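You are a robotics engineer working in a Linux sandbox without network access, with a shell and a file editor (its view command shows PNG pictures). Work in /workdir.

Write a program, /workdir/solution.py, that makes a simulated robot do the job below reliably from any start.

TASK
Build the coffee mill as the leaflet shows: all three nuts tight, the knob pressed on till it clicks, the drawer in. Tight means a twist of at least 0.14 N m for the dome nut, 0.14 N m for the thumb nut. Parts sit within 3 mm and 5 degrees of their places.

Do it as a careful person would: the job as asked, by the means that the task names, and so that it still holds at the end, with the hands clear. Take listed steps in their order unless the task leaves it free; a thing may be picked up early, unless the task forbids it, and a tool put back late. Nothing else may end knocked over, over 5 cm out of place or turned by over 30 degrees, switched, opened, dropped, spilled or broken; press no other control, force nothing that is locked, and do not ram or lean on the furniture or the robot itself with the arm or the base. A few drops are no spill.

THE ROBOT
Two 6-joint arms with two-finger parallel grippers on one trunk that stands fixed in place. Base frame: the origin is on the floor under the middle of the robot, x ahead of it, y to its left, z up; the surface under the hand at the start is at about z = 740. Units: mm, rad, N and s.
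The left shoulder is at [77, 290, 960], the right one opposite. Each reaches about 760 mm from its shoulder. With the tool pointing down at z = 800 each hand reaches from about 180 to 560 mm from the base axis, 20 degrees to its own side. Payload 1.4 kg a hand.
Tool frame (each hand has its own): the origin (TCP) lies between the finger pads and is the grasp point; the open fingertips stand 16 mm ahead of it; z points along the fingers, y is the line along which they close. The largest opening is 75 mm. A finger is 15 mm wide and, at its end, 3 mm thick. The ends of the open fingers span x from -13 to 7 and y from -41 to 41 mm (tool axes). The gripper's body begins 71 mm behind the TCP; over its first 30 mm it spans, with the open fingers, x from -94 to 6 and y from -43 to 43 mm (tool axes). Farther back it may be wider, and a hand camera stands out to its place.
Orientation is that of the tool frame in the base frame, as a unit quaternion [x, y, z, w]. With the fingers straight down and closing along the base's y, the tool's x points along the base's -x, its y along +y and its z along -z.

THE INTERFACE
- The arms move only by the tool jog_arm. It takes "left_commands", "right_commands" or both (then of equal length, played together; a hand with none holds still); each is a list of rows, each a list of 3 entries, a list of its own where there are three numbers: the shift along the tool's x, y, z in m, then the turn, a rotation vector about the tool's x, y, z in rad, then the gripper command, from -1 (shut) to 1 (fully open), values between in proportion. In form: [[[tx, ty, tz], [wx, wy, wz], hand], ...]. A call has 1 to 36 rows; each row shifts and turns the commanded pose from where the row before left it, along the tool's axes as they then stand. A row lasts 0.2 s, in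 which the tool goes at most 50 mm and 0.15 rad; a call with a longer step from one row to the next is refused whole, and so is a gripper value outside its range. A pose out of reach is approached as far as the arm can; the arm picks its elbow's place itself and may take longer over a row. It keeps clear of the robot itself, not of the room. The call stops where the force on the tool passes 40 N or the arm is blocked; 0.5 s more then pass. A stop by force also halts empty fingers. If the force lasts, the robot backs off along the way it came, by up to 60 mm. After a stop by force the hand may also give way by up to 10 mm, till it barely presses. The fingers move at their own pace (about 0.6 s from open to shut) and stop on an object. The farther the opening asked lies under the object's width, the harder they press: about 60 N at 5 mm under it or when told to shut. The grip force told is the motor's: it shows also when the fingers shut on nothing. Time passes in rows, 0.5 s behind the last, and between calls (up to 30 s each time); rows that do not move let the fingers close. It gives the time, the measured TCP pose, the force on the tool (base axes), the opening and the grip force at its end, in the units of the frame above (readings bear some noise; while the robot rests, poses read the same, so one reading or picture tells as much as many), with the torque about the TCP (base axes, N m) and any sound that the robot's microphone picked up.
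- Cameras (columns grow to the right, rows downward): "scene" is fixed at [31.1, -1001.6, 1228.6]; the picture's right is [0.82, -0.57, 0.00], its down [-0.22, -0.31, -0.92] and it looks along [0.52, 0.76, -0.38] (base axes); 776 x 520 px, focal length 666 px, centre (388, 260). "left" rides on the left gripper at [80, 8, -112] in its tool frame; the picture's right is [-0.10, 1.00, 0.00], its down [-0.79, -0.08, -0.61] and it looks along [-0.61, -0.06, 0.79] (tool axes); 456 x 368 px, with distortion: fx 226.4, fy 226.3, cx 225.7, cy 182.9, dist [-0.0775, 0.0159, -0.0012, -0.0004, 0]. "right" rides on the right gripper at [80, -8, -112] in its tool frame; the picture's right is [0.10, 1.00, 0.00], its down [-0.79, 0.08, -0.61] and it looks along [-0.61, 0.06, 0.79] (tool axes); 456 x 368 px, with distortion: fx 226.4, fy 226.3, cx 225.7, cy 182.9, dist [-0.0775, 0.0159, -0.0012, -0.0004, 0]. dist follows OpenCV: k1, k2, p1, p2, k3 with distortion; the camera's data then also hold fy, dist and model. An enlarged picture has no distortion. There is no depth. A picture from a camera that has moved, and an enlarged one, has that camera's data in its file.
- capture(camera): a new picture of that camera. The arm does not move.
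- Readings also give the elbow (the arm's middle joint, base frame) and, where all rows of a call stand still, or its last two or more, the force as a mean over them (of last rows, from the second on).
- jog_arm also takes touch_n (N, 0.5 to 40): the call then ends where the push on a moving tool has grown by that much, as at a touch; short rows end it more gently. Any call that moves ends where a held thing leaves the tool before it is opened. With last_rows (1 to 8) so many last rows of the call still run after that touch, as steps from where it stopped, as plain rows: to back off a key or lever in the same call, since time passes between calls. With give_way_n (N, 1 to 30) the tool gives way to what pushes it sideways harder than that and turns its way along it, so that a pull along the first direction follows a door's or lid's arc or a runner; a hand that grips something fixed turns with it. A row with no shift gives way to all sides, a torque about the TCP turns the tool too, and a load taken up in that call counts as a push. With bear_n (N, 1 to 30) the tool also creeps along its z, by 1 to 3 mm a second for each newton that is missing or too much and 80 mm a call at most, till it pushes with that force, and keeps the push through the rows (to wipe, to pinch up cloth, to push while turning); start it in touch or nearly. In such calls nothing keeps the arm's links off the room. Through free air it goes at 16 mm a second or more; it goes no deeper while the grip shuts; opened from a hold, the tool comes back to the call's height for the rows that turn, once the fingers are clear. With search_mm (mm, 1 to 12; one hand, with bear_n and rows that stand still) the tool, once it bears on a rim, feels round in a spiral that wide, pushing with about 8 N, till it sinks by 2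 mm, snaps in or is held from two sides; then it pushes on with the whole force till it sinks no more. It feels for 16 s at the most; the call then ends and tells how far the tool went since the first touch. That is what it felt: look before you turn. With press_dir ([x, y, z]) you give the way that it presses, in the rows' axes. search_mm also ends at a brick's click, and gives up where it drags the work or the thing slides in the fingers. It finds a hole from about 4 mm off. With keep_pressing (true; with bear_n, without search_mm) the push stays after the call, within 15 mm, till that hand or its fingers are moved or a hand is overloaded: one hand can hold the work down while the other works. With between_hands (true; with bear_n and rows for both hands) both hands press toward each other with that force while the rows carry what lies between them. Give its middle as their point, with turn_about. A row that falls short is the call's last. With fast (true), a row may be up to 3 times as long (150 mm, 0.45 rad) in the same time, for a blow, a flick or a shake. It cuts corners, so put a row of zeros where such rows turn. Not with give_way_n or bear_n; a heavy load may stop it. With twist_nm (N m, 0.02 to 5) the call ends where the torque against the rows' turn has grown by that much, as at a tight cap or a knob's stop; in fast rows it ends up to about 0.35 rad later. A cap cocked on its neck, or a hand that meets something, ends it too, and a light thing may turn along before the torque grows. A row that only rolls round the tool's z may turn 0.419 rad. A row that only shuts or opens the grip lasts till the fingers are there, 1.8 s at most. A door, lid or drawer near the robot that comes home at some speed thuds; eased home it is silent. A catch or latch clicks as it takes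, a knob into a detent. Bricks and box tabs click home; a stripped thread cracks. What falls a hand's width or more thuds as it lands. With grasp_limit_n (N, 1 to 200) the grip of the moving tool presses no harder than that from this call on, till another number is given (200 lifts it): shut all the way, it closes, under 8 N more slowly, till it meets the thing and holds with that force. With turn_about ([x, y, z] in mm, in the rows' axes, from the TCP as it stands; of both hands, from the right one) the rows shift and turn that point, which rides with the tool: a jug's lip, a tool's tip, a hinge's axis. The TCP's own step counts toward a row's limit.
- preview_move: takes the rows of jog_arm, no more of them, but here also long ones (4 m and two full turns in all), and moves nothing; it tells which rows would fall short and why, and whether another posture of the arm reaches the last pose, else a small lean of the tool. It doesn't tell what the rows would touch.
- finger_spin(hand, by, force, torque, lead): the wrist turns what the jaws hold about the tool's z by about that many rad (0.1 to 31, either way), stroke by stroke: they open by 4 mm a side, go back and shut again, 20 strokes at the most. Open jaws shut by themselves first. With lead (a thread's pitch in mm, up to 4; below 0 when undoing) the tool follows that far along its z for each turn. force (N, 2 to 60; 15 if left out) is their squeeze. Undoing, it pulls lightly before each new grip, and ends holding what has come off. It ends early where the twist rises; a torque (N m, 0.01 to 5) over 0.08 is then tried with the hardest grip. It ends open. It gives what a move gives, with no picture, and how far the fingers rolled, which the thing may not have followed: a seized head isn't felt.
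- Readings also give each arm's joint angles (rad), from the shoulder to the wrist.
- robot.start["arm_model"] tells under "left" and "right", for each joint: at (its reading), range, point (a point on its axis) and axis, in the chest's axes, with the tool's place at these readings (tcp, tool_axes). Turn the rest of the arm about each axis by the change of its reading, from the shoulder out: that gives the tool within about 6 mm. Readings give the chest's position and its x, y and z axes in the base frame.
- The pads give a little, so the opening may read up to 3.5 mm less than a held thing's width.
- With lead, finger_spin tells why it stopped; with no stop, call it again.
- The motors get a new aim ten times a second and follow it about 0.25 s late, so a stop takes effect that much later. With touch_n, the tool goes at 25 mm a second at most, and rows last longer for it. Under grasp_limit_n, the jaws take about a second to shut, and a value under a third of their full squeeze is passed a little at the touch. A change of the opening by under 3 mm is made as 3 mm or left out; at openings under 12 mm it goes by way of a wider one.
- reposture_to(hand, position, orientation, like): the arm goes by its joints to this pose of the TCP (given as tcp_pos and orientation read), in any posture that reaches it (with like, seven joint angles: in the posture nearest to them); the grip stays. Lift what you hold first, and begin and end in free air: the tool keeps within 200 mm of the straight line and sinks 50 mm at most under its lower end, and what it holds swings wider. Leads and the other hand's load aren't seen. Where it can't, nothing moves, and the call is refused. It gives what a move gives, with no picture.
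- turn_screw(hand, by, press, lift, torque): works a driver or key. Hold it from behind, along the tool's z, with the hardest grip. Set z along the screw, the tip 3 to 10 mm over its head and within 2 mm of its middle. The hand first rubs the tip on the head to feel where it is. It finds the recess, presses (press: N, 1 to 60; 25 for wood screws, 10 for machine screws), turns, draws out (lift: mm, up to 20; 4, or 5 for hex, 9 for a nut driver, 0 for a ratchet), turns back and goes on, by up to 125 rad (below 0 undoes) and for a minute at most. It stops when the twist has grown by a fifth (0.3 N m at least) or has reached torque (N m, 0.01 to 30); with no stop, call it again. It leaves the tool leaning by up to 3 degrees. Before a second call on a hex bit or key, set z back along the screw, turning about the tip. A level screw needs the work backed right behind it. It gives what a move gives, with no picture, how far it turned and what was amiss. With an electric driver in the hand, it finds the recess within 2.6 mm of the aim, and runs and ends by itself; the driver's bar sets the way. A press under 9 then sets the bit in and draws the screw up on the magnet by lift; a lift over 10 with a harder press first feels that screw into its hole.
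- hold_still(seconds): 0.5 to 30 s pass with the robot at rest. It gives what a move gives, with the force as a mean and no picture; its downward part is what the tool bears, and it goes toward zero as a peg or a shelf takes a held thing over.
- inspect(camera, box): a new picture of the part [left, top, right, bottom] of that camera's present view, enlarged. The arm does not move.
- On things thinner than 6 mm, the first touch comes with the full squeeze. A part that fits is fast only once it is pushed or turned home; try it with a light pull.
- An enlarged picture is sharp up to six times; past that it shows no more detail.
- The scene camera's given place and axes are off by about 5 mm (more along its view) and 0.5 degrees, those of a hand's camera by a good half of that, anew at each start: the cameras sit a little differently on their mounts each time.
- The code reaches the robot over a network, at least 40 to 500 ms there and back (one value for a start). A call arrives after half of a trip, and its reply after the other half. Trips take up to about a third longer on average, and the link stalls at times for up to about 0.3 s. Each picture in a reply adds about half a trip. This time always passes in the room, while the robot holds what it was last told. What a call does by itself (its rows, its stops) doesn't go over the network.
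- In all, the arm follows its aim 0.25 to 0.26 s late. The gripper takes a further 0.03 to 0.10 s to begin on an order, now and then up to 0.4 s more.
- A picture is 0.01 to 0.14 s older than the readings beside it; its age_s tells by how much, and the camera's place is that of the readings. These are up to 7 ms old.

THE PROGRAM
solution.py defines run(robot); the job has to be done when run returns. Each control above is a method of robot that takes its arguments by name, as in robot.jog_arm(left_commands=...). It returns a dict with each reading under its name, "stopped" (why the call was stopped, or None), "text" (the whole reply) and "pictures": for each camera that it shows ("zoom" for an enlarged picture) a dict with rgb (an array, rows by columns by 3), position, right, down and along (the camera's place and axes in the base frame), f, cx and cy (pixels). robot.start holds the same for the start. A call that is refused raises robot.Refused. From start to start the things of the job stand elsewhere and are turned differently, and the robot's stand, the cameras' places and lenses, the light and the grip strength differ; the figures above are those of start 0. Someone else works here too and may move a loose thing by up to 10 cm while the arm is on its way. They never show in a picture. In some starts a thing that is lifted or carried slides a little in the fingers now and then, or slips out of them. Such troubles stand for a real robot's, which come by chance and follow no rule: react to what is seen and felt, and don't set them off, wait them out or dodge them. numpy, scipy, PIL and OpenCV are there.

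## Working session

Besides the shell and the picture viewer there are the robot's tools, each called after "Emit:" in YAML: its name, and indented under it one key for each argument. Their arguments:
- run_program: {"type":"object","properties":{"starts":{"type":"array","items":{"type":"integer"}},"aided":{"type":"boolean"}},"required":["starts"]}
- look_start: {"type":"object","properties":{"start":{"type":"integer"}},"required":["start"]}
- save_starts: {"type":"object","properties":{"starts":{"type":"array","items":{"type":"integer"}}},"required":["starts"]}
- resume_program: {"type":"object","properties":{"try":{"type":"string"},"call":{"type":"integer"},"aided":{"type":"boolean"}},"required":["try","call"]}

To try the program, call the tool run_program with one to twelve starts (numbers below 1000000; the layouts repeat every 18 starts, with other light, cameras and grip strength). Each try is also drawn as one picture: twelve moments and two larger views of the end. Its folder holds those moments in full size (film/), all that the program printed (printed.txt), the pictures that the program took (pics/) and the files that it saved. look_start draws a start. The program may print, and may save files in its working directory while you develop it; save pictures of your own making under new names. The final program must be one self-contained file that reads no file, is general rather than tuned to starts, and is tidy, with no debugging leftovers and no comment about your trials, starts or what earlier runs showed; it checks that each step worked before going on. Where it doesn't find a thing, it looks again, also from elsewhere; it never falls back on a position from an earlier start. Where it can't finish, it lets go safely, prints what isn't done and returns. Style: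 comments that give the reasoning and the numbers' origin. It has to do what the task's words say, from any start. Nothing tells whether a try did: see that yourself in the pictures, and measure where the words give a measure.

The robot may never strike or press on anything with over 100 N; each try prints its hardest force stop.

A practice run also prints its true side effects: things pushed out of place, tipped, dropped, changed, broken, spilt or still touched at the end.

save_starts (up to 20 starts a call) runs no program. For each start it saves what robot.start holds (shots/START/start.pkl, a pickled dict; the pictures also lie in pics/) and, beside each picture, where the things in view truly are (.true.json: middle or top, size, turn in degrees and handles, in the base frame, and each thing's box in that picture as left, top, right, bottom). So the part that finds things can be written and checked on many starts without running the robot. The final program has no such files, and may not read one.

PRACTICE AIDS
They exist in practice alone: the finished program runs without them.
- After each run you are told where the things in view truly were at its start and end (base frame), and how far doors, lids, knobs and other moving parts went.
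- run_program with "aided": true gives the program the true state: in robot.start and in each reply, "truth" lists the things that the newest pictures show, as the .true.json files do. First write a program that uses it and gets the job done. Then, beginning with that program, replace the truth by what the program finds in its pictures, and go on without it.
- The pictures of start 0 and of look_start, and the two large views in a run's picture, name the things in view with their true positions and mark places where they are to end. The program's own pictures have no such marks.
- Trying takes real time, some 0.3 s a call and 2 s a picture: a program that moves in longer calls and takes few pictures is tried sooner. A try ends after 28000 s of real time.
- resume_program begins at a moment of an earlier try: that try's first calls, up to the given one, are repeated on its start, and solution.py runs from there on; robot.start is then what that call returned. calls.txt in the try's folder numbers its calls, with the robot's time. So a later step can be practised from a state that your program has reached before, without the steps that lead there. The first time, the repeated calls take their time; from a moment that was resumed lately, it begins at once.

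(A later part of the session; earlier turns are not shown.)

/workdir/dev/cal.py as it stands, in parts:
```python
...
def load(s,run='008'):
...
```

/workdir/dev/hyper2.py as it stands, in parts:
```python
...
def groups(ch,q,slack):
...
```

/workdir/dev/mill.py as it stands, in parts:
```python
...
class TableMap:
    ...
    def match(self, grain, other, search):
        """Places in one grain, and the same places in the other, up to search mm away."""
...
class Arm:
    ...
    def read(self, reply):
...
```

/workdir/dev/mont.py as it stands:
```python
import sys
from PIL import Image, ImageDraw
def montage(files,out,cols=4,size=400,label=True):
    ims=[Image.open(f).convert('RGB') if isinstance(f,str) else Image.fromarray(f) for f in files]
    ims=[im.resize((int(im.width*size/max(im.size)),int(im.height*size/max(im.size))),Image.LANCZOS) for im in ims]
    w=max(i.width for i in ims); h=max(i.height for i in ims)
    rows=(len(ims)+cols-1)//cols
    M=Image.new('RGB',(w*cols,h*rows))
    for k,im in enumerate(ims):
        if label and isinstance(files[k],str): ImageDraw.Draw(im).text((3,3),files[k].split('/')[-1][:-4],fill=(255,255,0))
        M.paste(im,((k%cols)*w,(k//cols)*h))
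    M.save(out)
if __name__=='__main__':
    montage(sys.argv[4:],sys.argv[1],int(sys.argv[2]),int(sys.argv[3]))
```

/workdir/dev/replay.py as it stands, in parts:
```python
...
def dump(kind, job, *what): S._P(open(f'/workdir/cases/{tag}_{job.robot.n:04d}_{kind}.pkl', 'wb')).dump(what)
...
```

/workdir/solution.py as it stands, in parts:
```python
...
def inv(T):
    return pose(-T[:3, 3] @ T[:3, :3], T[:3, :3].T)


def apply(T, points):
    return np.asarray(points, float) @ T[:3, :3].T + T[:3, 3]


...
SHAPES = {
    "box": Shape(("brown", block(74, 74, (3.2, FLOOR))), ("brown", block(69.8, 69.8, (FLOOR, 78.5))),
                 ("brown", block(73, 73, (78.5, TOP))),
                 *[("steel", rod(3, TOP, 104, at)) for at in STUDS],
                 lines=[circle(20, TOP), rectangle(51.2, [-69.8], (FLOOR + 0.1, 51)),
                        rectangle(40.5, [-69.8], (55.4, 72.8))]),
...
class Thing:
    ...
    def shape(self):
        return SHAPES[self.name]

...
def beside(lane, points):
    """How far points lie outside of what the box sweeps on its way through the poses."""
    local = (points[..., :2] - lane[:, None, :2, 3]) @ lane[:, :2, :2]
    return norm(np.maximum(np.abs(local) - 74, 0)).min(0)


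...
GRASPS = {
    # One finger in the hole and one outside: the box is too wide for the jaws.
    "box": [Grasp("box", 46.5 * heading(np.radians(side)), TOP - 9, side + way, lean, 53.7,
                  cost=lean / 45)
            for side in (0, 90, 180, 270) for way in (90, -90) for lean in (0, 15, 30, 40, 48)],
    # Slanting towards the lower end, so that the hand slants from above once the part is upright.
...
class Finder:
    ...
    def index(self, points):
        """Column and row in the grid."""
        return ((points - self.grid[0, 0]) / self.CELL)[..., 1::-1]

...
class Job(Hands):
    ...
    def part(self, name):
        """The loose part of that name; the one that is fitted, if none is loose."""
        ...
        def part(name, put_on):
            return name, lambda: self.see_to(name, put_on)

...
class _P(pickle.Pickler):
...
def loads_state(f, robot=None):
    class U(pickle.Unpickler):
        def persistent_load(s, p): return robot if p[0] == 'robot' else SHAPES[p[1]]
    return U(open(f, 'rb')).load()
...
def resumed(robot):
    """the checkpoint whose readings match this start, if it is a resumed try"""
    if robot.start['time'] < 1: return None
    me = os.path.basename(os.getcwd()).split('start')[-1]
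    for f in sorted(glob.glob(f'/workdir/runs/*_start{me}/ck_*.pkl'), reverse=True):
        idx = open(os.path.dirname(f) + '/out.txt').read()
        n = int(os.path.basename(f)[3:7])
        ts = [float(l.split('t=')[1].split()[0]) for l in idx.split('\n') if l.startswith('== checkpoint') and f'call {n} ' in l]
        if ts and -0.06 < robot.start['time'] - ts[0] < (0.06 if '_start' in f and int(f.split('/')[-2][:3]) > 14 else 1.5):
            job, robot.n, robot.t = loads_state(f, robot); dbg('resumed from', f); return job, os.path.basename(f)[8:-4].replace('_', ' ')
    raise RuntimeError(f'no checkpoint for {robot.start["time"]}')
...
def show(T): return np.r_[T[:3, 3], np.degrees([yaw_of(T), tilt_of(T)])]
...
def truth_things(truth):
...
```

```bash
cd /workdir; cat > dev/t70.py <<'EOF'
import sys; sys.path.insert(0,'/workdir')
from solution import *
import pickle
job=loads_state('/workdir/cases/047_start76_0123_job.pkl')
st=job.part('stand'); print('stand',show(st.T)); box=job.part('box'); print('box',show(box.T))
arm=job.left; print('hold',arm.hold, GRASPS['box'].index(arm.grasp) if arm.grasp in GRASPS['box'] else show(arm.grasp.T))
pts=apply(st.T,st.shape.wire)
for T in job.lane: print(show(T), round(beside(T[None],pts).min(),1), show(T@inv(arm.hold))[:3])
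print('closing',arm.T[:3,1])
EOF
python dev/t70.py; cat src/30_arm.py
```

```text
stand [508.72 171.41 740.     0.46   0.  ]
box [599.96 109.73 740.01  64.67   0.  ]
hold [[-0.    0.86 -0.5  43.88]
 [ 1.   -0.   -0.01 47.05]
 [-0.01 -0.5  -0.86 85.99]
 [ 0.    0.    0.    1.  ]] [-46.5    5.63  95.86  90.   150.  ]
[600.45 111.38 740.    64.52   0.  ] 6.6 [575.63  71.71 836.65]
[588.56 113.23 740.    64.52   0.  ] 0.0 [563.74  73.56 836.65]
[576.67 115.09 740.    64.52   0.  ] 0.0 [551.84  75.41 836.65]
[564.77 116.94 740.    64.52   0.  ] 0.0 [539.95  77.26 836.65]
[552.88 118.79 740.    64.52   0.  ] 0.0 [528.06  79.11 836.65]
[540.99 120.64 740.    64.52   0.  ] 0.0 [516.16  80.97 836.65]
[529.09 122.49 740.    64.52   0.  ] 0.0 [504.27  82.82 836.65]
[517.2  124.35 740.    64.52   0.  ] 0.0 [492.38  84.67 836.65]
[505.31 126.2  740.    64.52   0.  ] 0.0 [480.48  86.52 836.65]
[493.41 128.05 740.    64.52   0.  ] 0.0 [468.59  88.37 836.65]
[481.52 129.9  740.    64.52   0.  ] 0.0 [456.7   90.23 836.65]
[469.63 131.75 740.    64.52   0.  ] 0.0 [444.8   92.08 836.65]
[457.73 133.61 740.    64.52   0.  ] 0.0 [432.91  93.93 836.65]
[445.84 135.46 740.    64.52   0.  ] 0.0 [421.02  95.78 836.65]
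[433.95 137.31 740.    64.52   0.  ] 0.0 [409.12  97.63 836.65]
[422.05 139.16 740.    64.52   0.  ] 0.0 [397.23  99.49 836.65]
[410.16 141.01 740.    64.52   0.  ] 0.0 [385.33 101.34 836.65]
[398.26 142.87 740.    64.52   0.  ] 0.0 [373.44 103.19 836.65]
[386.37 144.72 740.    64.52   0.  ] 0.0 [361.55 105.04 836.65]
[374.48 146.57 740.    64.52   0.  ] 9.1 [349.65 106.89 836.65]
[374.48 146.57 740.    70.37   0.  ] 16.1 [353.83 104.57 836.65]
[374.48 146.57 740.    76.21   0.  ] 22.5 [358.21 102.69 836.65]
[374.48 146.57 740.    82.06   0.  ] 27.5 [362.77 101.26 836.65]
[374.48 146.57 740.    87.91   0.  ] 31.3 [367.44 100.3  836.65]
[374.48 146.57 740.    93.75   0.  ] 33.6 [372.19  99.82 836.65]
[374.48 146.57 740.    99.6    0.  ] 34.5 [376.97  99.83 836.65]
[374.48 146.57 740.   105.45   0.  ] 34.1 [381.72 100.33 836.65]
[374.48 146.57 740.   111.29   0.  ] 32.1 [386.39 101.31 836.65]
[374.48 146.57 740.   117.14   0.  ] 28.8 [390.94 102.76 836.65]
[374.48 146.57 740.   122.99   0.  ] 24.2 [395.32 104.66 836.65]
[374.48 146.57 740.   128.84   0.  ] 18.2 [399.48 107.   836.65]
[374.48 146.57 740.   134.68   0.  ] 11.1 [403.38 109.76 836.65]
[374.48 146.57 740.   140.53   0.  ] 5.6 [406.98 112.89 836.65]
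[374.48 146.57 740.   146.38   0.  ] 4.0 [410.24 116.38 836.65]
[374.48 146.57 740.   152.22   0.  ] 6.9 [413.13 120.18 836.65]
[374.48 146.57 740.   158.07   0.  ] 13.3 [415.62 124.25 836.65]
[374.48 146.57 740.   163.92   0.  ] 20.1 [417.68 128.56 836.65]
[374.48 146.57 740.   169.76   0.  ] 25.7 [419.29 133.05 836.65]
[374.48 146.57 740.   175.61   0.  ] 30.0 [420.43 137.69 836.65]
[ 374.48  146.57  740.   -178.54    0.  ] 32.8 [421.1  142.42 836.65]
[ 374.48  146.57  740.   -172.69    0.  ] 34.3 [421.28 147.19 836.65]
[ 374.48  146.57  740.   -166.85    0.  ] 34.4 [420.97 151.95 836.65]
[ 374.48  146.57  740.   -161.      0.  ] 33.0 [420.18 156.66 836.65]
closing [ 0.43  0.9  -0.  ]


# ---------------------------------------------------------------------------------------------
# The arms
# ---------------------------------------------------------------------------------------------

class Chain:
    """An arm's kinematics as the robot tells them: a turning base, three joints that bend in one
    plane, a wrist that swings sideways, and the roll."""

    JOINTS = [0, 1, 3, 4, 5, 6]     # the third of the seven listed joints is locked

    def __init__(self, start, side):
        model = start["arm_model"][side]
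        chest = np.array(start["chest position"])
        self.zero = np.array(model["at"])[self.JOINTS]
        self.low, self.high = np.array(model["range"])[self.JOINTS].T
        self.pivots = np.array(model["point"])[self.JOINTS] + chest
        self.axes = unit(np.array(model["axis"])[self.JOINTS])
        self.tool = pose(model["tcp"] + chest,
                         Rotation.from_matrix(np.transpose(model["tool_axes"])).as_matrix())
        self.twists = np.zeros((6, 4, 4))
        self.twists[:, :3, :3] = np.cross(np.eye(3), self.axes[:, None])
        self.twists[:, :3, 3] = np.cross(self.pivots, self.axes)
        self.base = self.pivots[0]
        self.sense = np.sign(self.axes[0, 2])       # which way the base joint counts
        along = np.linalg.lstsq(np.c_[self.axes[5], -self.axes[4]],
                                self.pivots[4] - self.pivots[5], rcond=None)[0][0]
        self.wrist = apply(inv(self.tool), self.pivots[5] + along * self.axes[5])  # last two meet
        self.shoulder = np.array([norm((self.pivots[1] - self.base)[:2]), self.pivots[1, 2]])
        self.lengths = norm(np.diff([*self.pivots[1:4], apply(self.tool, self.wrist)], axis=0))
        self.origin = np.zeros(6)
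        self.origin = self.zero - self.solve(self.tool)

    def links(self, q):
        """How the base and each link have moved (7 poses), for one set of angles or an array."""
        angles = (q - self.zero)[..., None, None]
        steps = (np.eye(4) + np.sin(angles) * self.twists
                 + (1 - np.cos(angles)) * (self.twists @ self.twists))
        links = [np.broadcast_to(np.eye(4), steps[..., 0, :, :].shape)]
        for j in range(6):
            links.append(links[-1] @ steps[..., j, :, :])
        return np.stack(links, -3)

    def frames(self, q):
        """The tool's pose, and each joint's axis and pivot."""
        links = self.links(q)
        R, t = links[..., :6, :3, :3], links[..., :6, :3, 3]
        return (links[..., 6, :, :] @ self.tool, np.einsum("...ij,...j->...i", R, self.axes),
                np.einsum("...ij,...j->...i", R, self.pivots) + t)

    def forward(self, q):
        return self.links(q)[..., 6, :, :] @ self.tool

    def jacobian(self, q):
        T, axes, pivots = self.frames(q)
        return lever(axes, pivots, T[:3, 3])

    def solve(self, T):
        """Joint angles, elbow up, for a pose or an array of poses; NaN where out of reach."""
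        wrist = T[..., :3, :3] @ self.wrist + T[..., :3, 3]
        flat = wrist[..., :2] - self.base[:2]
        yaw = np.arctan2(flat[..., 1], flat[..., 0])
        out = np.stack([np.cos(yaw), np.sin(yaw), 0 * yaw], -1)
        left = np.cross(EZ, out)
        x, z = T[..., :3, 0], T[..., :3, 2]
        lean = np.arctan2(np.sum(z * out, -1), -z[..., 2])
        swing = np.arcsin(np.clip(np.sum(z * left, -1), -1, 1))
        back = -out * np.cos(lean)[..., None] - EZ * np.sin(lean)[..., None]
        roll = np.arctan2(np.sum(np.cross(back, x) * z, -1), np.sum(back * x, -1))
        upper, fore, last = self.lengths
        r = norm(flat) - self.shoulder[0] - last * np.sin(lean)
        h = wrist[..., 2] - self.shoulder[1] + last * np.cos(lean)
        span = np.hypot(r, h)
        with np.errstate(invalid="ignore"):
            bend = np.arccos((span ** 2 - upper ** 2 - fore ** 2) / (2 * upper * fore))
        stoop = np.arctan2(r, h) - np.arctan2(fore * np.sin(bend), upper + fore * np.cos(bend))
        return self.origin + np.stack([self.sense * yaw, stoop, bend, np.pi - lean - stoop - bend,
                                       -self.sense * swing, self.sense * roll], -1)

    def margin(self, q):
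        """How far the joints are from their stops. With the elbow within 0.38 rad of straight, the
        hand wanders by centimetres from its readings, so that counts as a stop."""
        room = np.minimum(q - self.low, self.high - q)
        room[..., 2] = np.minimum(room[..., 2], q[..., 2] - self.origin[2] - 0.38)
        room[..., 1] = np.minimum(room[..., 1], q[..., 1] + 0.65)      # or the hand meets the shoulder
        return np.nan_to_num(room.min(-1), nan=-1.0)


class Drift:
    """Learns how the hand's true pose differs from its readings: a Gaussian process over joint
    offsets, sag, backlash and a crooked base, with a smooth rest. The sizes of these terms were
    measured with the hand cameras."""

    OFFSETS = np.array([0.003, 0.01, 0.003, 0.04, 0.03, 0.04])      # rad
    SAG = np.array([0, 0.0016, 0, 0.025, 0.026, 0])                 # rad per N m of a 1 kg hand
    BACKLASH = np.array([0.0023, 0.0008, 0, 0.0002, 0.0003, 0.0012])
    REST = np.diag(np.square([0.35] * 3 + [0.001] * 3))
    NOISE = np.diag(np.square([0.2] * 3 + [0.0007] * 3))

    def __init__(self, chain):
        self.chain = chain
        self.samples = []
        self.weights = None

    def features(self, q, slack):
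        """The usual error of the tool's pose, and its change for one sigma of each unknown."""
        T, axes, pivots = self.chain.frames(q)
        tcp = T[:3, 3]
        J = lever(axes, pivots, tcp)
        torques = np.sum(axes * np.cross(apply(T, (-40, 0, -120)) - pivots, -9.81e-3 * EZ), -1)
        usual = torques * self.SAG - slack * self.BACKLASH
        return J @ usual, np.hstack([
            J * self.OFFSETS, J * torques * self.SAG / 3, J * slack * (self.BACKLASH / 4 + 0.0003),
            np.eye(6)[:, :3] * [10, 2.5, 2.5], lever(np.eye(3), pivots[0], tcp) * [0.004, 0.017, 0.008],
            lever(T[:3, :3].T, tcp, tcp) * 0.004, np.vstack([T[:3, :3], np.zeros((3, 3))]) * 0.4])

    def nearness(self, a, b):
        return np.exp(-np.sum((a[:, None] - b[None]) ** 2, -1) / (2 * 0.35 ** 2))

    def covariance(self, qs, features):
        stacked = np.vstack(features)
        return (stacked @ stacked.T + np.kron(self.nearness(qs, qs), self.REST)
                + np.kron(np.eye(len(qs)), self.NOISE))

    def learn(self, q, slack, error, covariance):
        usual, features = self.features(q, slack)
        self.samples.append((q, features, error - usual, covariance))
        if len(self.samples) > 50:          # keep the wide-ranging first ones and the latest
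            del self.samples[12]
        qs, features, errors, covariances = zip(*self.samples)
        self.qs = np.array(qs)
        gains = np.linalg.solve(self.covariance(self.qs, features) + block_diag(*covariances),
                                np.concatenate(errors))
        self.weights = np.vstack(features).T @ gains
        self.rests = gains.reshape(-1, 6) @ self.REST

    def error(self, q, slack):
        usual, features = self.features(q, slack)
        if self.weights is None:
            return usual
        return usual + features @ self.weights + self.nearness(q[None], self.qs)[0] @ self.rests


class Arm:
    """One arm, moved to true poses in spite of its soft joints.

    Each joint sticks until its command is a friction band ahead of it. So commands are led by that
    band in the direction each joint has to go. The robot takes only relative rows, so the command
    it holds is tracked here, and corrected, like the band, by how far the joints really went.
    The joints' figures were measured by moving them to and fro, with and without a load."""

    BAND = np.array([0.006, 0.021, 0.017, 0.014, 0.015, 0.017])     # rad, typical lag of each joint
    SCATTER = np.array([0.003, 0.006, 0.006, 0.004, 0.003, 0.004])  # rad, from stick and slip
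    STIFFNESS = np.array([80, 80, 70, 10, 10, 10]) * 1000.0         # N mm per rad
    PULSE = np.array([1.0, 1.0, 1.0, 1.7, 1.7, 1.7])    # extra height of a pulse for each rad to go
    OPEN = 75.0
    load_point = np.zeros(3)        # where the load acts, in the tool's frame

    def __init__(self, robot, side):
        self.robot, self.side = robot, side
        self.chain = Chain(robot.start, side)
        self.drift = Drift(self.chain)
        self.slack = np.zeros(6)        # the side each joint's backlash is on, -1 to 1
        self.opening = self.OPEN        # as commanded, in mm
        self.read(robot.start)
        self.command = self.q.copy()
        self.lift = np.zeros(6)         # what is added to the command to bear the load
        self.band = self.BAND.copy()
        self.breakaway = 1.2 * np.c_[self.BAND, self.BAND]          # backwards, forwards
        self.doubt = np.array([np.diag([b / 2, b / 6]) ** 2 for b in self.BAND])    # command, band
        self.mount = inv(self.told) @ View(robot.start["pictures"][side]).given     # of the camera
        self.bias = np.zeros(6)         # what the last picture adds to the drift, here and now
        self.held = None                # the thing in the fingers
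        self.hold = None                # its pose in the tool's frame
        self.grasp = None               # how it was taken
        self.gripped = 0.0              # the opening when the fingers had closed on it
        self.load = 0.0                 # N that the arm bears, or below 0 presses down with

    def read(self, reply):
        def value(name):
            return reply[f"{self.side}_{name}"]

        self.reply = reply
        self.q = np.array(value("joint angles"))[Chain.JOINTS]
        told = pose(value("tcp_pos"), Rotation.from_quat(value("orientation")).as_matrix())
        # Angles and pose are both rounded, so each counts by the size of its steps.
        scale = 1 / np.array([0.15] * 3 + [0.002] * 3)
        self.q += np.linalg.lstsq(
            np.vstack([self.chain.jacobian(self.q) * scale[:, None], np.eye(6) / 0.002]),
            np.r_[change_between(self.chain.forward(self.q), told) * scale, np.zeros(6)], None)[0]
        self.told = self.chain.forward(self.q)
        self.width = value("grip_width")
        self.force, self.torque = np.array(value("wrist_force")), np.array(value("wrist_torque"))

    @property
    def T(self):
        """The tool's true pose."""
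        return self.true_pose(self.q)

    def true_pose(self, q):
        return nudged(self.chain.forward(q), self.drift.error(q, self.slack) + self.bias)

    def angles(self, T, margin=0.02):
        """The joint readings at which the tool truly stands at T."""
        q = self.chain.solve(T)
        if np.isnan(q).any():
            q = self.chain.solve(shifted(T, 15 * unit(self.chain.pivots[1] - T[:3, 3])))
        for _ in range(3):
            if np.isnan(q).any():
                break
            q = q + np.linalg.solve(self.chain.jacobian(q), change_between(self.true_pose(q), T))
        if self.chain.margin(q) < margin:
            raise Trouble(f"a pose is out of the {self.side} arm's reach")
        return q

    def reaches(self, T):
        """Whether the tool truly gets to T, with something to spare for a correction."""
        try:
            self.angles(T, 0.06)
        except Trouble:
            return False
        return True

    def body(self, q):
        """The links and the hand, roughly."""
        T, _, pivots = self.chain.frames(q)
        links = [np.vstack(pivots[k:k + 2, None] + block(52, 52, 52)) for k in (1, 2, 3)]
        hand = [apply(T, corners) for corners in gripper(self.OPEN, True).solids]
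        return Shape(*[("black", corners) for corners in links + hand])

    def bones(self, q):
        """Points along the middle of the upper arm, the forearm, the wrist and the hand (4 x 8)."""
        T, _, pivots = self.chain.frames(q)
        joints = np.array([*pivots[1:4], apply(T, self.chain.wrist), T[:3, 3]])
        return np.linspace(joints[:-1], joints[1:], 8, axis=1)

    def levers(self, q, point):
        """How a point of the tool, given in its frame, moves with each joint (3 x 6)."""
        T, axes, pivots = self.chain.frames(q)
        return lever(axes, pivots, apply(T, point))[:3]

    def lift_at(self, q):
        return self.load * self.levers(q, self.load_point)[2] / self.STIFFNESS

    def lost_track(self):
        """After a stop the command is only known to be nearby."""
        self.command, self.lift = self.q.copy(), np.zeros(6)
        self.doubt[:, 0, 0] = (1.5 * self.BAND) ** 2
        self.doubt[:, 0, 1] = self.doubt[:, 1, 0] = 0

    def rows(self, commands, pace):
        """Rows through the joint commands, split where a step would be over the limits."""
        q = self.command + self.lift
        rows, at = [], self.chain.forward(q)
        grip = float(np.clip(2 * self.opening / self.OPEN - 1, -1, 1))
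        for goal in commands:
            whole = inv(at) @ self.chain.forward(goal)
            count = int(max(norm(whole[:3, 3]) / 45, norm(rotvec(whole[:3, :3])) / 0.135) / pace) + 1
            for part in np.linspace(q, goal, count + 1)[1:]:
                to = self.chain.forward(part)
                step = inv(at) @ to
                rows.append([(step[:3, 3] / 1000).tolist(), rotvec(step[:3, :3]).tolist(), grip])
                at = to
            q = goal
        return rows

    def play(self, commands, free=True, surely=False, **options):
        """Command the joints through a list of angles; gives why the robot stopped, or None.

        With free, the arm should touch nothing, so its lag tells of the command and the band.
        With surely, it is so far from all things that even an unlikely lag is believed."""
        lifts = np.array([self.lift_at(q) for q in commands])
        commands = np.clip(commands + lifts, self.chain.low + 0.002, self.chain.high - 0.002) - lifts
        rows, start = self.rows(commands + lifts, 3 if options.get("fast") else 1), self.q
        for first in range(0, len(rows), 36):
            self.read(self.robot.jog_arm(**{f"{self.side}_commands": rows[first:first + 36]},
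                                         **options))
            if self.reply["stopped"]:
                break
        expected, way = start, np.zeros(6)
        for command in commands:
            step = np.clip(expected, command - self.band, command + self.band) - expected
            expected, way = expected + step, np.where(step != 0, np.sign(step), way)
        moved = self.q - start
        far = np.abs(commands - start).max(0) > 2.5 * self.band + 0.01
        self.slack = np.where(far, way, np.clip(self.slack + moved / 0.0015, -1, 1))
        self.lift = lifts[-1]
        if self.reply["stopped"] or "out of reach" in self.reply["text"]:
            self.lost_track()
            return self.reply["stopped"] or "out of reach"
        self.doubt[:, 0, 0] += (0.002 * np.abs(commands[-1] - self.command).max()) ** 2 + 0.0004 ** 2
        self.command = commands[-1].copy()
        if free:
            self.learn_lag(commands, expected, way, moved, surely)
        return None

    def learn_lag(self, commands, expected, way, moved, surely):
        """A Kalman filter for each joint on its command and its band."""
        for j in range(6):
            sign = way[j] or (np.sign(moved[j]) if abs(moved[j]) > 0.003 else 0)
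            if not sign:
                continue
            if not way[j]:          # it slipped although its command seemed inside the band
                expected[j] = sign * ((sign * commands[:, j]).max() - self.band[j])
            h, P, surprise = np.array([1.0, -sign]), self.doubt[j], self.q[j] - expected[j]
            if surprise ** 2 > 4 ** 2 * (h @ P @ h + self.SCATTER[j] ** 2):
                if not surely:
                    continue
                P = P + np.diag([surprise ** 2, 0])
            gain = P @ h / (h @ P @ h + self.SCATTER[j] ** 2)
            correction = gain * surprise
            self.command[j] += correction[0]
            self.band[j] = np.clip(self.band[j] + correction[1], *self.BAND[j] * np.array([0.5, 1.6]))
            self.doubt[j] = P - np.outer(gain, h @ P) + np.diag([0, (self.BAND[j] / 80) ** 2])

    def bear(self, load):
        """Take up a weight, or below 0 press down, by degrees: at once it would count as blocked."""
        for self.load in np.linspace(self.load, load, int(abs(load - self.load) / 3) + 2)[1:]:
            stopped = self.play([self.command], False)
        return stopped

    def push(self, force):
        """Press down with a force and let up again, all in one call; gives whether it clicked."""
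        extra = -force * self.levers(self.q, self.load_point)[2] / self.STIFFNESS
        self.play([self.command + part * extra for part in
                   (0.2, 0.4, 0.6, 0.75, 0.9, 1, 1, 1, 1, 0.75, 0.5, 0.25, 0)], False)
        return any(sound in self.reply["text"] for sound in ("click", "snap"))

    def led(self, path):
        """The commands that drag the joints along a path."""
        path = np.array(path)
        ahead = path[np.minimum(np.arange(len(path)) + 1, len(path) - 1)]
        behind = np.vstack([self.q, self.q, path])[:len(path)]
        return path + self.band * np.clip((ahead - behind) / 0.002, -1, 1)

    def follow(self, path, **options):
        """Go along a path of joint angles, one a row, then ease the joints so they don't creep."""
        commands = self.led(path)
        rest = path[-1] + 0.2 * (commands[-1] - path[-1])
        return self.play([*commands, commands[-1], commands[-1], rest], **options)

    def line_to(self, T, speed):
        """Joint angles along a straight line to T, at a speed in mm/s."""
        start = self.T
        change = change_between(start, T)
        count = int(max(norm(change[:3]), 200 * norm(change[3:])) / (0.2 * speed)) + 1
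        return [self.angles(nudged(start, change * (i + 1) / count), 0.0) for i in range(count)]

    def arc_to(self, start, centre, angle, step, lead=0.0):
        """Joint angles for turning from the pose start about a vertical axis, as on a thread."""
        parts = gently(int(abs(angle) / step) + 3)
        return [self.angles(pose(centre + EZ * lead * angle * part / (2 * np.pi), rot(EZ * angle * part))
                            @ shifted(start, -centre), 0.0) for part in parts]

    def sweep_to(self, stations, pace=1.0):
        """Joint angles through the stations, gently started and ended."""
        stations = np.array([self.q, *stations])
        fine = np.vstack([self.q] + [np.linspace(a, b, 9)[1:]
                                     for a, b in zip(stations, stations[1:])])
        poses = self.chain.forward(fine)
        changes = np.array([change_between(a, b) for a, b in zip(poses, poses[1:])])
        # In rows, at a little under the 50 mm and 0.15 rad that a row may take.
        cost = np.r_[0, np.cumsum(np.maximum(norm(changes[:, :3]) / 42,
                                             norm(changes[:, 3:]) / 0.125) + 1e-6)] / pace
        at = gently(int(cost[-1]) + 3) * cost[-1]
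        return np.transpose([np.interp(at, cost, column) for column in fine.T])

    def nudge(self, steps):
        """Move joints by a few mrad. Pulled steadily, a joint breaks loose with a jump of about
        10 mrad; a short pulse past its breakaway lag moves it less."""
        way = np.sign(steps) * (np.abs(steps) > 0.0008)
        index, start = (np.arange(6), (way > 0).astype(int)), self.q
        peak = start + way * (self.breakaway[index] + self.PULSE * np.abs(steps))
        self.play([np.where(way, peak, self.command), np.where(way, start + steps, self.command)], False)
        short = way * (steps - (self.q - start))
        stuck = short > 0.7 * np.abs(steps)
        self.breakaway[index] += np.where(stuck, 0.003, np.clip(0.6 * self.PULSE * short, -0.005, 0.003))
        self.breakaway = np.clip(self.breakaway, 0.3 * self.BAND[:, None], 2.5 * self.BAND[:, None])

    def steps_to(self, point, target):
        """The steps of shoulder and wrist that take a point of the tool to a target nearby."""
        steps, joints = np.zeros(6), [1, 3, 4]
        steps[joints] = np.linalg.solve(self.levers(self.q, point)[:, joints],
                                        target - apply(self.T, point))
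        return steps

    def inch(self, T, point, turn):
        """One nudge towards T: with all joints if the tool is askew by about turn, else with three."""
        askew = norm(change_between(self.T, T)[3:]) > 0.85 * turn
        self.nudge(self.angles(T) - self.q if askew else self.steps_to(point, apply(T, point)))

    def settle(self, T, within=1.2, point=(0, 0, 0), turn=0.018, tries=8):
        """Bring the tool to T, until the given point of it is within so many mm."""
        for _ in range(tries):
            miss = norm(apply(T, point) - apply(self.T, point))
            if miss < within and norm(change_between(self.T, T)[3:]) < turn:
                return True
            if miss > 6:
                self.follow([self.angles(T)], free=False)
                if norm(apply(T, point) - apply(self.T, point)) > 12:       # something is in the way
                    break
            else:
                self.inch(T, point, turn)
        return False

    def creep(self, T, point, turn=0.025, way=-EZ):
        """Bring the tool to T in small steps that keep the given point of it in line with the way."""
        least, stuck = np.inf, 0
        for _ in range(40):
            miss = apply(T, point) - apply(self.T, point)
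            left = miss @ way
            if left < 0.5:
                return True
            if left < least - 0.3:
                least, stuck, breakaway = left, 0, self.breakaway.copy()
            if stuck == 5:
                break
            step = np.interp(norm(miss - left * way), [0.4, 1.2], [2.0, 0.7]) + 0.4 * stuck
            self.inch(shifted(T, -max(left - step, 0) * way), point, turn)
            stuck += 1
        self.breakaway = breakaway          # it wasn't friction that held the joints
        return False
```

```bash
cd /workdir; python - <<'EOF'
import glob,re
for d in sorted(glob.glob('runs/047_*')):
    L=open(d+'/out.txt').read().split('\n')
    ts=[(l.split('checkpoint ')[1].split(':')[0][:6],float(l.split('t=')[1].split()[0])) for l in L if 'checkpoint' in l]
    print(d[-2:], ' '.join(f'{n}:{t-p:.0f}' for (n,t),p in zip(ts,[0]+[t for _,t in ts])))
    low=[(l.split(']')[0][1:].split()[0],*re.match(r'.*refit ([a-z ]+) ([\d.]+)',l).groups()) for l in L if ' refit ' in l]
    print('    low:',[' '.join(x) for x in low if float(x[2])<0.42],'stuck',sum(' stuck ' in l for l in L),'tug',sum(' tug ' in l for l in L),'nowatch',sum('no watcher' in l for l in L), 'unloc',sum('located' in l and 'False' in l for l in L), 'relays', sum(' relay ' in l for l in L))
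EOF
grep -B16 -A12 TROUBLE runs/047_start88/out.txt | cut -c1-190
```

```text
74 box:294 spindl:96 ring b:56 hopper:79 first :238 second:253 lid:65 sleeve:83 settin:68 crank:119 dome n:320 knob:104 drawer:115 closin:27
    low: ['251 spindle 0.0'] stuck 1 tug 3 nowatch 1 unloc 5 relays 7
76 
    low: ['131 box 0.2'] stuck 0 tug 0 nowatch 0 unloc 0 relays 3
79 box:206 spindl:111 ring b:63 hopper:116 first :233 second:224 lid:175 sleeve:84 settin:85 crank:117 dome n:344 knob:200 drawer:120 closin:28
    low: ['137 spindle 0.4', '582 lid 0.05', '1088 crank 0.2'] stuck 0 tug 3 nowatch 0 unloc 0 relays 7
80 box:351 spindl:117 ring b:79 hopper:99 first :241 second:264 lid:71 sleeve:75 settin:81 crank:154 dome n:397 knob:169 drawer:140 closin:30
    low: [] stuck 0 tug 3 nowatch 0 unloc 0 relays 10
81 box:236 spindl:157 ring b:69 hopper:100 first :221 second:225 lid:61 sleeve:83 settin:65 crank:137 dome n:302 knob:160 drawer:133 closin:28
    low: ['150 spindle 0.28', '300 hopper 0.39', '300 hopper 0.38', '1023 crank 0.21', '1219 drawer 0.41'] stuck 0 tug 3 nowatch 0 unloc 3 relays 6
82 box:299 spindl:91 ring b:77 hopper:198 first :250 second:298 lid:68 sleeve:81 settin:74 crank:140 dome n:386 knob:183
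    low: ['319 hopper 0.41'] stuck 4 tug 3 nowatch 0 unloc 1 relays 9
83 box:295
    low: ['179 spindle 0.28', '203 spindle 0.4'] stuck 0 tug 0 nowatch 0 unloc 0 relays 16
84 box:347 spindl:82 ring b:76 hopper:105 first :239 second:244 lid:186 sleeve:69 settin:69 crank:120 dome n:367 knob:135 drawer:122 closin:28
    low: ['68 ring burr 0.38', '619 lid 0.06', '879 spindle 0.38', '1076 box 0.41', '1084 crank 0.12', '1267 drawer 0.25'] stuck 0 tug 3 nowatch 1 unloc 0 relays 7
85 box:503 spindl:134 ring b:98 hopper:121 first :306 second:284 lid:81 sleeve:75 settin:75 crank:145 dome n:404
    low: ['54 thumb nut 0.01', '235 spindle 0.35', '251 spindle 0.39', '1179 crank 0.38'] stuck 0 tug 3 nowatch 0 unloc 3 relays 10
86 box:324 spindl:128 ring b:85
    low: ['320 hopper 0.18'] stuck 0 tug 0 nowatch 0 unloc 0 relays 17
88 box:301 spindl:131 ring b:79 hopper:101 first :250 second:280 lid:84 sleeve:81 settin:80 crank:89 dome n:532 knob:138
    low: ['832 spindle 0.0'] stuck 0 tug 3 nowatch 1 unloc 7 relays 5
89 box:240 spindl:125 ring b:75 hopper:109 first :239 second:426 lid:75 sleeve:88 settin:74 crank:89 dome n:320 knob:203 drawer:164
    low: ['869 spindle 0.0'] stuck 0 tug 3 nowatch 1 unloc 0 relays 6
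[994 1754s] stroke left [ 1.54  0.26 -0.97  0.16  0.51 -0.  ] F [ 1.3 -0.3  3. ] w 18.2 stopped in row 3 (left hand): the torque grew by the amount asked; the commanded pose is now the measu
[995 1756s] twist left [ 1.26 -0.16 -1.19  0.16  0.54  4.65] F [0.  1.1 1.9] w 18.2  [0.03 0.01 0.18]
[996 1757s] twist left [ 0.59 -0.11 -0.92  0.04  0.21  5.17] F [-0.7  0.  -0.5] w 18.2  [0.02 0.19 0.27]
[997 1758s] twist left [ 0.11  0.08 -0.95 -0.1  -0.05  5.39] F [-1.8 -0.4  1.4] w 18.2  [0.14 0.29 0.27]
[998 1759s] twist left [ 0.35 -0.21 -1.03 -0.09 -0.05  5.54] F [-2.8 -0.1  0.8] w 18.2  [0.09 0.16 0.27]
[999 1760s] twist left [ 0.51 -0.25 -1.13 -0.06  0.17  4.93] F [-2.4  1.4  0.9] w 18.2  [0.06 0.01 0.27]
[1000 1762s] twist left [ 1.26 -0.47 -1.19 -0.01  0.33  5.59] F [-1.7  0.5 -0.1] w 18.2  [0.04 0.01 0.38]
[1007 1779s] back left [ 0.31  2.43 -2.36  0.05  0.12  3.63] F [0.1 0.4 0.4] w 36.1 
[1009 1786s] swung left [0. 0. 0. 0. 0. 0.] F [0.4 1.8 0.6] w 19.4  [-49.06  -0.21]
[1015 1798s] located [True, True]
[1017 1798s] refit box 0.65 [ 0.12 -0.    0.    0.    0.   -0.02] at [ 361.09  128.08  740.   -164.73    0.  ] snap 158
[1019 1798s] located [True, True]
[1021 1798s] refit dome nut 0.84 [-0.68 -0.52 -0.01  0.    0.    0.  ] at [361.08 127.38 919.29  71.39   0.  ] snap 160
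[1021 1798s] nut [   0.19    0.67   -0.01 -123.88    0.  ]
[1023 1798s] located [True, True]
[1025 1798s] refit crank 0.46 [ 6.18 -0.6   0.78  2.37  2.81 -3.74] at [ 361.69  129.03  910.28 -168.21    3.67] snap 162
[1025 1798s] !! TROUBLE the dome nut is not down on the crank @ set_dome_nut | 
[1075 1902s] stock
[1079 1924s] located [True, True]
[1081 1924s] refit box 0.66 [ 0.27 -0.07  0.    0.    0.    0.07] at [ 361.02  128.03  740.   -164.69    0.  ] snap 164
[1083 1924s] located [True, True]
[1085 1924s] refit dome nut 0.84 [-0.07  0.22  0.4   0.    0.    0.  ] at [360.94 127.56 919.69  71.42   0.  ] snap 166
[1085 1924s] nut [-0.75 -0.3   0.39 71.42  0.  ]
[1087 1924s] located [True, True]
[1089 1924s] refit crank 0.77 [-0.27 -1.09  0.57 -1.71 -2.96 -5.1 ] at [ 361.35  127.9   910.85 -173.3     0.93] snap 168
[1089 1924s] steady 31 23
[1094 1945s] shut right [ 2.25  1.76 -1.4  -0.57 -0.56  0.34] F [-0.1 -1.  -0.5] w 5.2 
[1095 1947s] level right [ 0.17  0.55  0.71  0.18 -0.05  0.05] F [-0.5  0.4 -0.4] w 5.2 
[1100 1958s] range [  0.17 -94.83]
```

```bash
cd /workdir; ls runs/046*/ck_*box* runs/04[0-5]*/ck_*box* 2>/dev/null; cat > dev/fix.py <<'EOF'
"""makes cases/L<layout>.pkl: (start readings, table map, poses by name) for the mock"""
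import sys,glob,os,pickle; sys.path.insert(0,'/workdir')
from solution import *
import solution as S
for d in sorted(glob.glob('/workdir/runs/04[67]_*')):
    n=int(d.split('start')[-1]); L=n%18
    cks=sorted(glob.glob(d+'/ck_*.pkl')) or sorted(glob.glob(f'/workdir/cases/{os.path.basename(d)}_*job.pkl'))
    if not cks: print('none',d); continue
    job=loads_state(cks[0]); job=job[0] if isinstance(job,tuple) else job
    log=pickle.load(open(d+'/log.pkl','rb')); start=pickle.load(open(d+'/start.pkl','rb'))
    tr=truth_things([t for e in log[:46] for t in e[3].get('truth') or []])
    stand=[t for t in job.stock if t.name=='stand'][0].T
    poses=[(t.name,t.T) for t in tr]+[('stand',stand)]
    box=[T for n_,T in poses if n_=='box'][0]
    print(L,n,len(poses),'box',show(box)[[0,1,3]],'stand',stand is not None and stand[:2,3], stand is not None and round(beside(box[None],apply(stand,SHAPES['stand'].wire)).min()))
    S._P(open(f'/workdir/cases/L{L}.pkl','wb')).dump((start,job.eyes.map,poses))
EOF
python dev/fix.py | sort -n
```

```text
runs/044_start36/ck_0212_box.pkl
runs/044_start37/ck_0142_box.pkl
runs/044_start39/ck_0207_box.pkl
runs/044_start44/ck_0159_box.pkl
runs/044_start50/ck_0224_box.pkl
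runs/044_start51/ck_0260_box.pkl
runs/046_start54/ck_0156_box.pkl
runs/046_start55/ck_0155_box.pkl
runs/046_start57/ck_0142_box.pkl
runs/046_start59/ck_0478_box.pkl
runs/046_start60/ck_0135_box.pkl
runs/046_start62/ck_0209_box.pkl
runs/046_start68/ck_0189_box.pkl
runs/046_start69/ck_0237_box.pkl
0 54 14 box [538. -79.  91.] stand [605.18  74.79] 51
1 55 14 box [564.  16. 126.] stand [558.49 171.75] 29
2 74 14 box [601.  15. 105.] stand [563.92 171.29] 59
3 57 14 box [627.   1. -88.] stand [606.17 121.24] 19
4 76 14 box [602. 110.  65.] stand [508.72 171.41] 8
5 59 14 box [ 617.   -1. -180.] stand [557.47 120.28] 19
6 60 14 box [532.  50. -92.] stand [561.2  221.02] 70
7 79 14 box [ 542.  114. -156.] stand [561.76 272.32] 35
8 62 14 box [ 523. -102.  -94.] stand [561.49  68.35] 71
8 80 14 box [ 523. -102.  -94.] stand [564.38  68.93] 71
9 81 14 box [644.  21.  60.] stand [612.1 220.2] 70
10 82 14 box [ 579. -114. -174.] stand [605.67 119.88] 128
11 83 14 box [581.  56.  13.] stand [561.65 174.51] 18
12 84 14 box [552. -41.  14.] stand [510.08 219.77] 161
13 85 14 box [ 568.  -30. -101.] stand [508.91 121.37] 37
14 68 14 box [669.  71. -83.] stand [612.31 217.2 ] 50
14 86 14 box [669.  71. -83.] stand [606.71 218.55] 52
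15 69 14 box [683.  60.  84.] stand [611.77 163.75] 0
16 88 14 box [577. 100.  33.] stand [558.44 269.8 ] 51
17 89 14 box [527.  75. -86.] stand [557.05 270.06] 91
```

```bash
cd /workdir; python dev/mont.py v/a.png 3 420 runs/047_start83/snaps/013* runs/047_start83/snaps/014* runs/047_start83/snaps/015* runs/047_start83/snaps/016* runs/047_start86/snaps/043* runs/047_start88/snaps/162*; grep -v '^\[.* stock$' runs/047_start83/out.txt | sed -n '/checkpoint box/,$p' | cut -c1-200 | sed -n '9,30p'
```

```text
[194 355s] !! TROUBLE a pose is out of the left arm's reach @ <lambda>>see_to>set_spindle>bring>fetch>pick>settle>angles | 
[199 366s] down left [ 1.02  0.81  1.54  0.16 -0.07  0.23] F [-1.9  1.2 -0.1] w 26.8 
[203 371s] refit spindle 0.4 [ 3.6  -4.43  0.   -0.   -0.   -1.91] at [587.08  91.08 755.48  13.3   95.  ] snap 15
[250 454s] plan spindle 1 2 relay None cpu 104
[250 454s] !! TROUBLE no grasp was found for the spindle @ <lambda>>see_to>set_spindle>bring>fetch | 
[301 581s] closer spindle 0.54 [581.47  89.83 755.48  39.    95.  ] snap 16
[301 581s] plan spindle 1 2 relay None cpu 133
[301 581s] !! TROUBLE no grasp was found for the spindle @ <lambda>>see_to>set_spindle>bring>fetch | 
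[350 669s] plan spindle 1 2 relay None cpu 161
[350 669s] !! TROUBLE no grasp was found for the spindle @ <lambda>>see_to>set_spindle>bring>fetch | 
[398 771s] plan spindle 1 2 relay None cpu 186
[398 771s] !! TROUBLE no grasp was found for the spindle @ <lambda>>see_to>set_spindle>bring>fetch | 
[446 868s] plan spindle 1 2 relay None cpu 217
[446 868s] !! TROUBLE no grasp was found for the spindle @ <lambda>>see_to>set_spindle>bring>fetch | 
!! GAVE UP spindle
[494 973s] plan drawer 25 3 relay None cpu 261
[494 973s] !! TROUBLE no grasp was found for the drawer @ set_drawer>fetch | 
[542 1082s] plan drawer 25 3 relay None cpu 302
[542 1082s] !! TROUBLE no grasp was found for the drawer @ set_drawer>fetch | 
[590 1193s] plan drawer 25 3 relay None cpu 341
[590 1193s] !! TROUBLE no grasp was found for the drawer @ set_drawer>fetch | 
[638 1303s] plan drawer 25 3 relay None cpu 385
```

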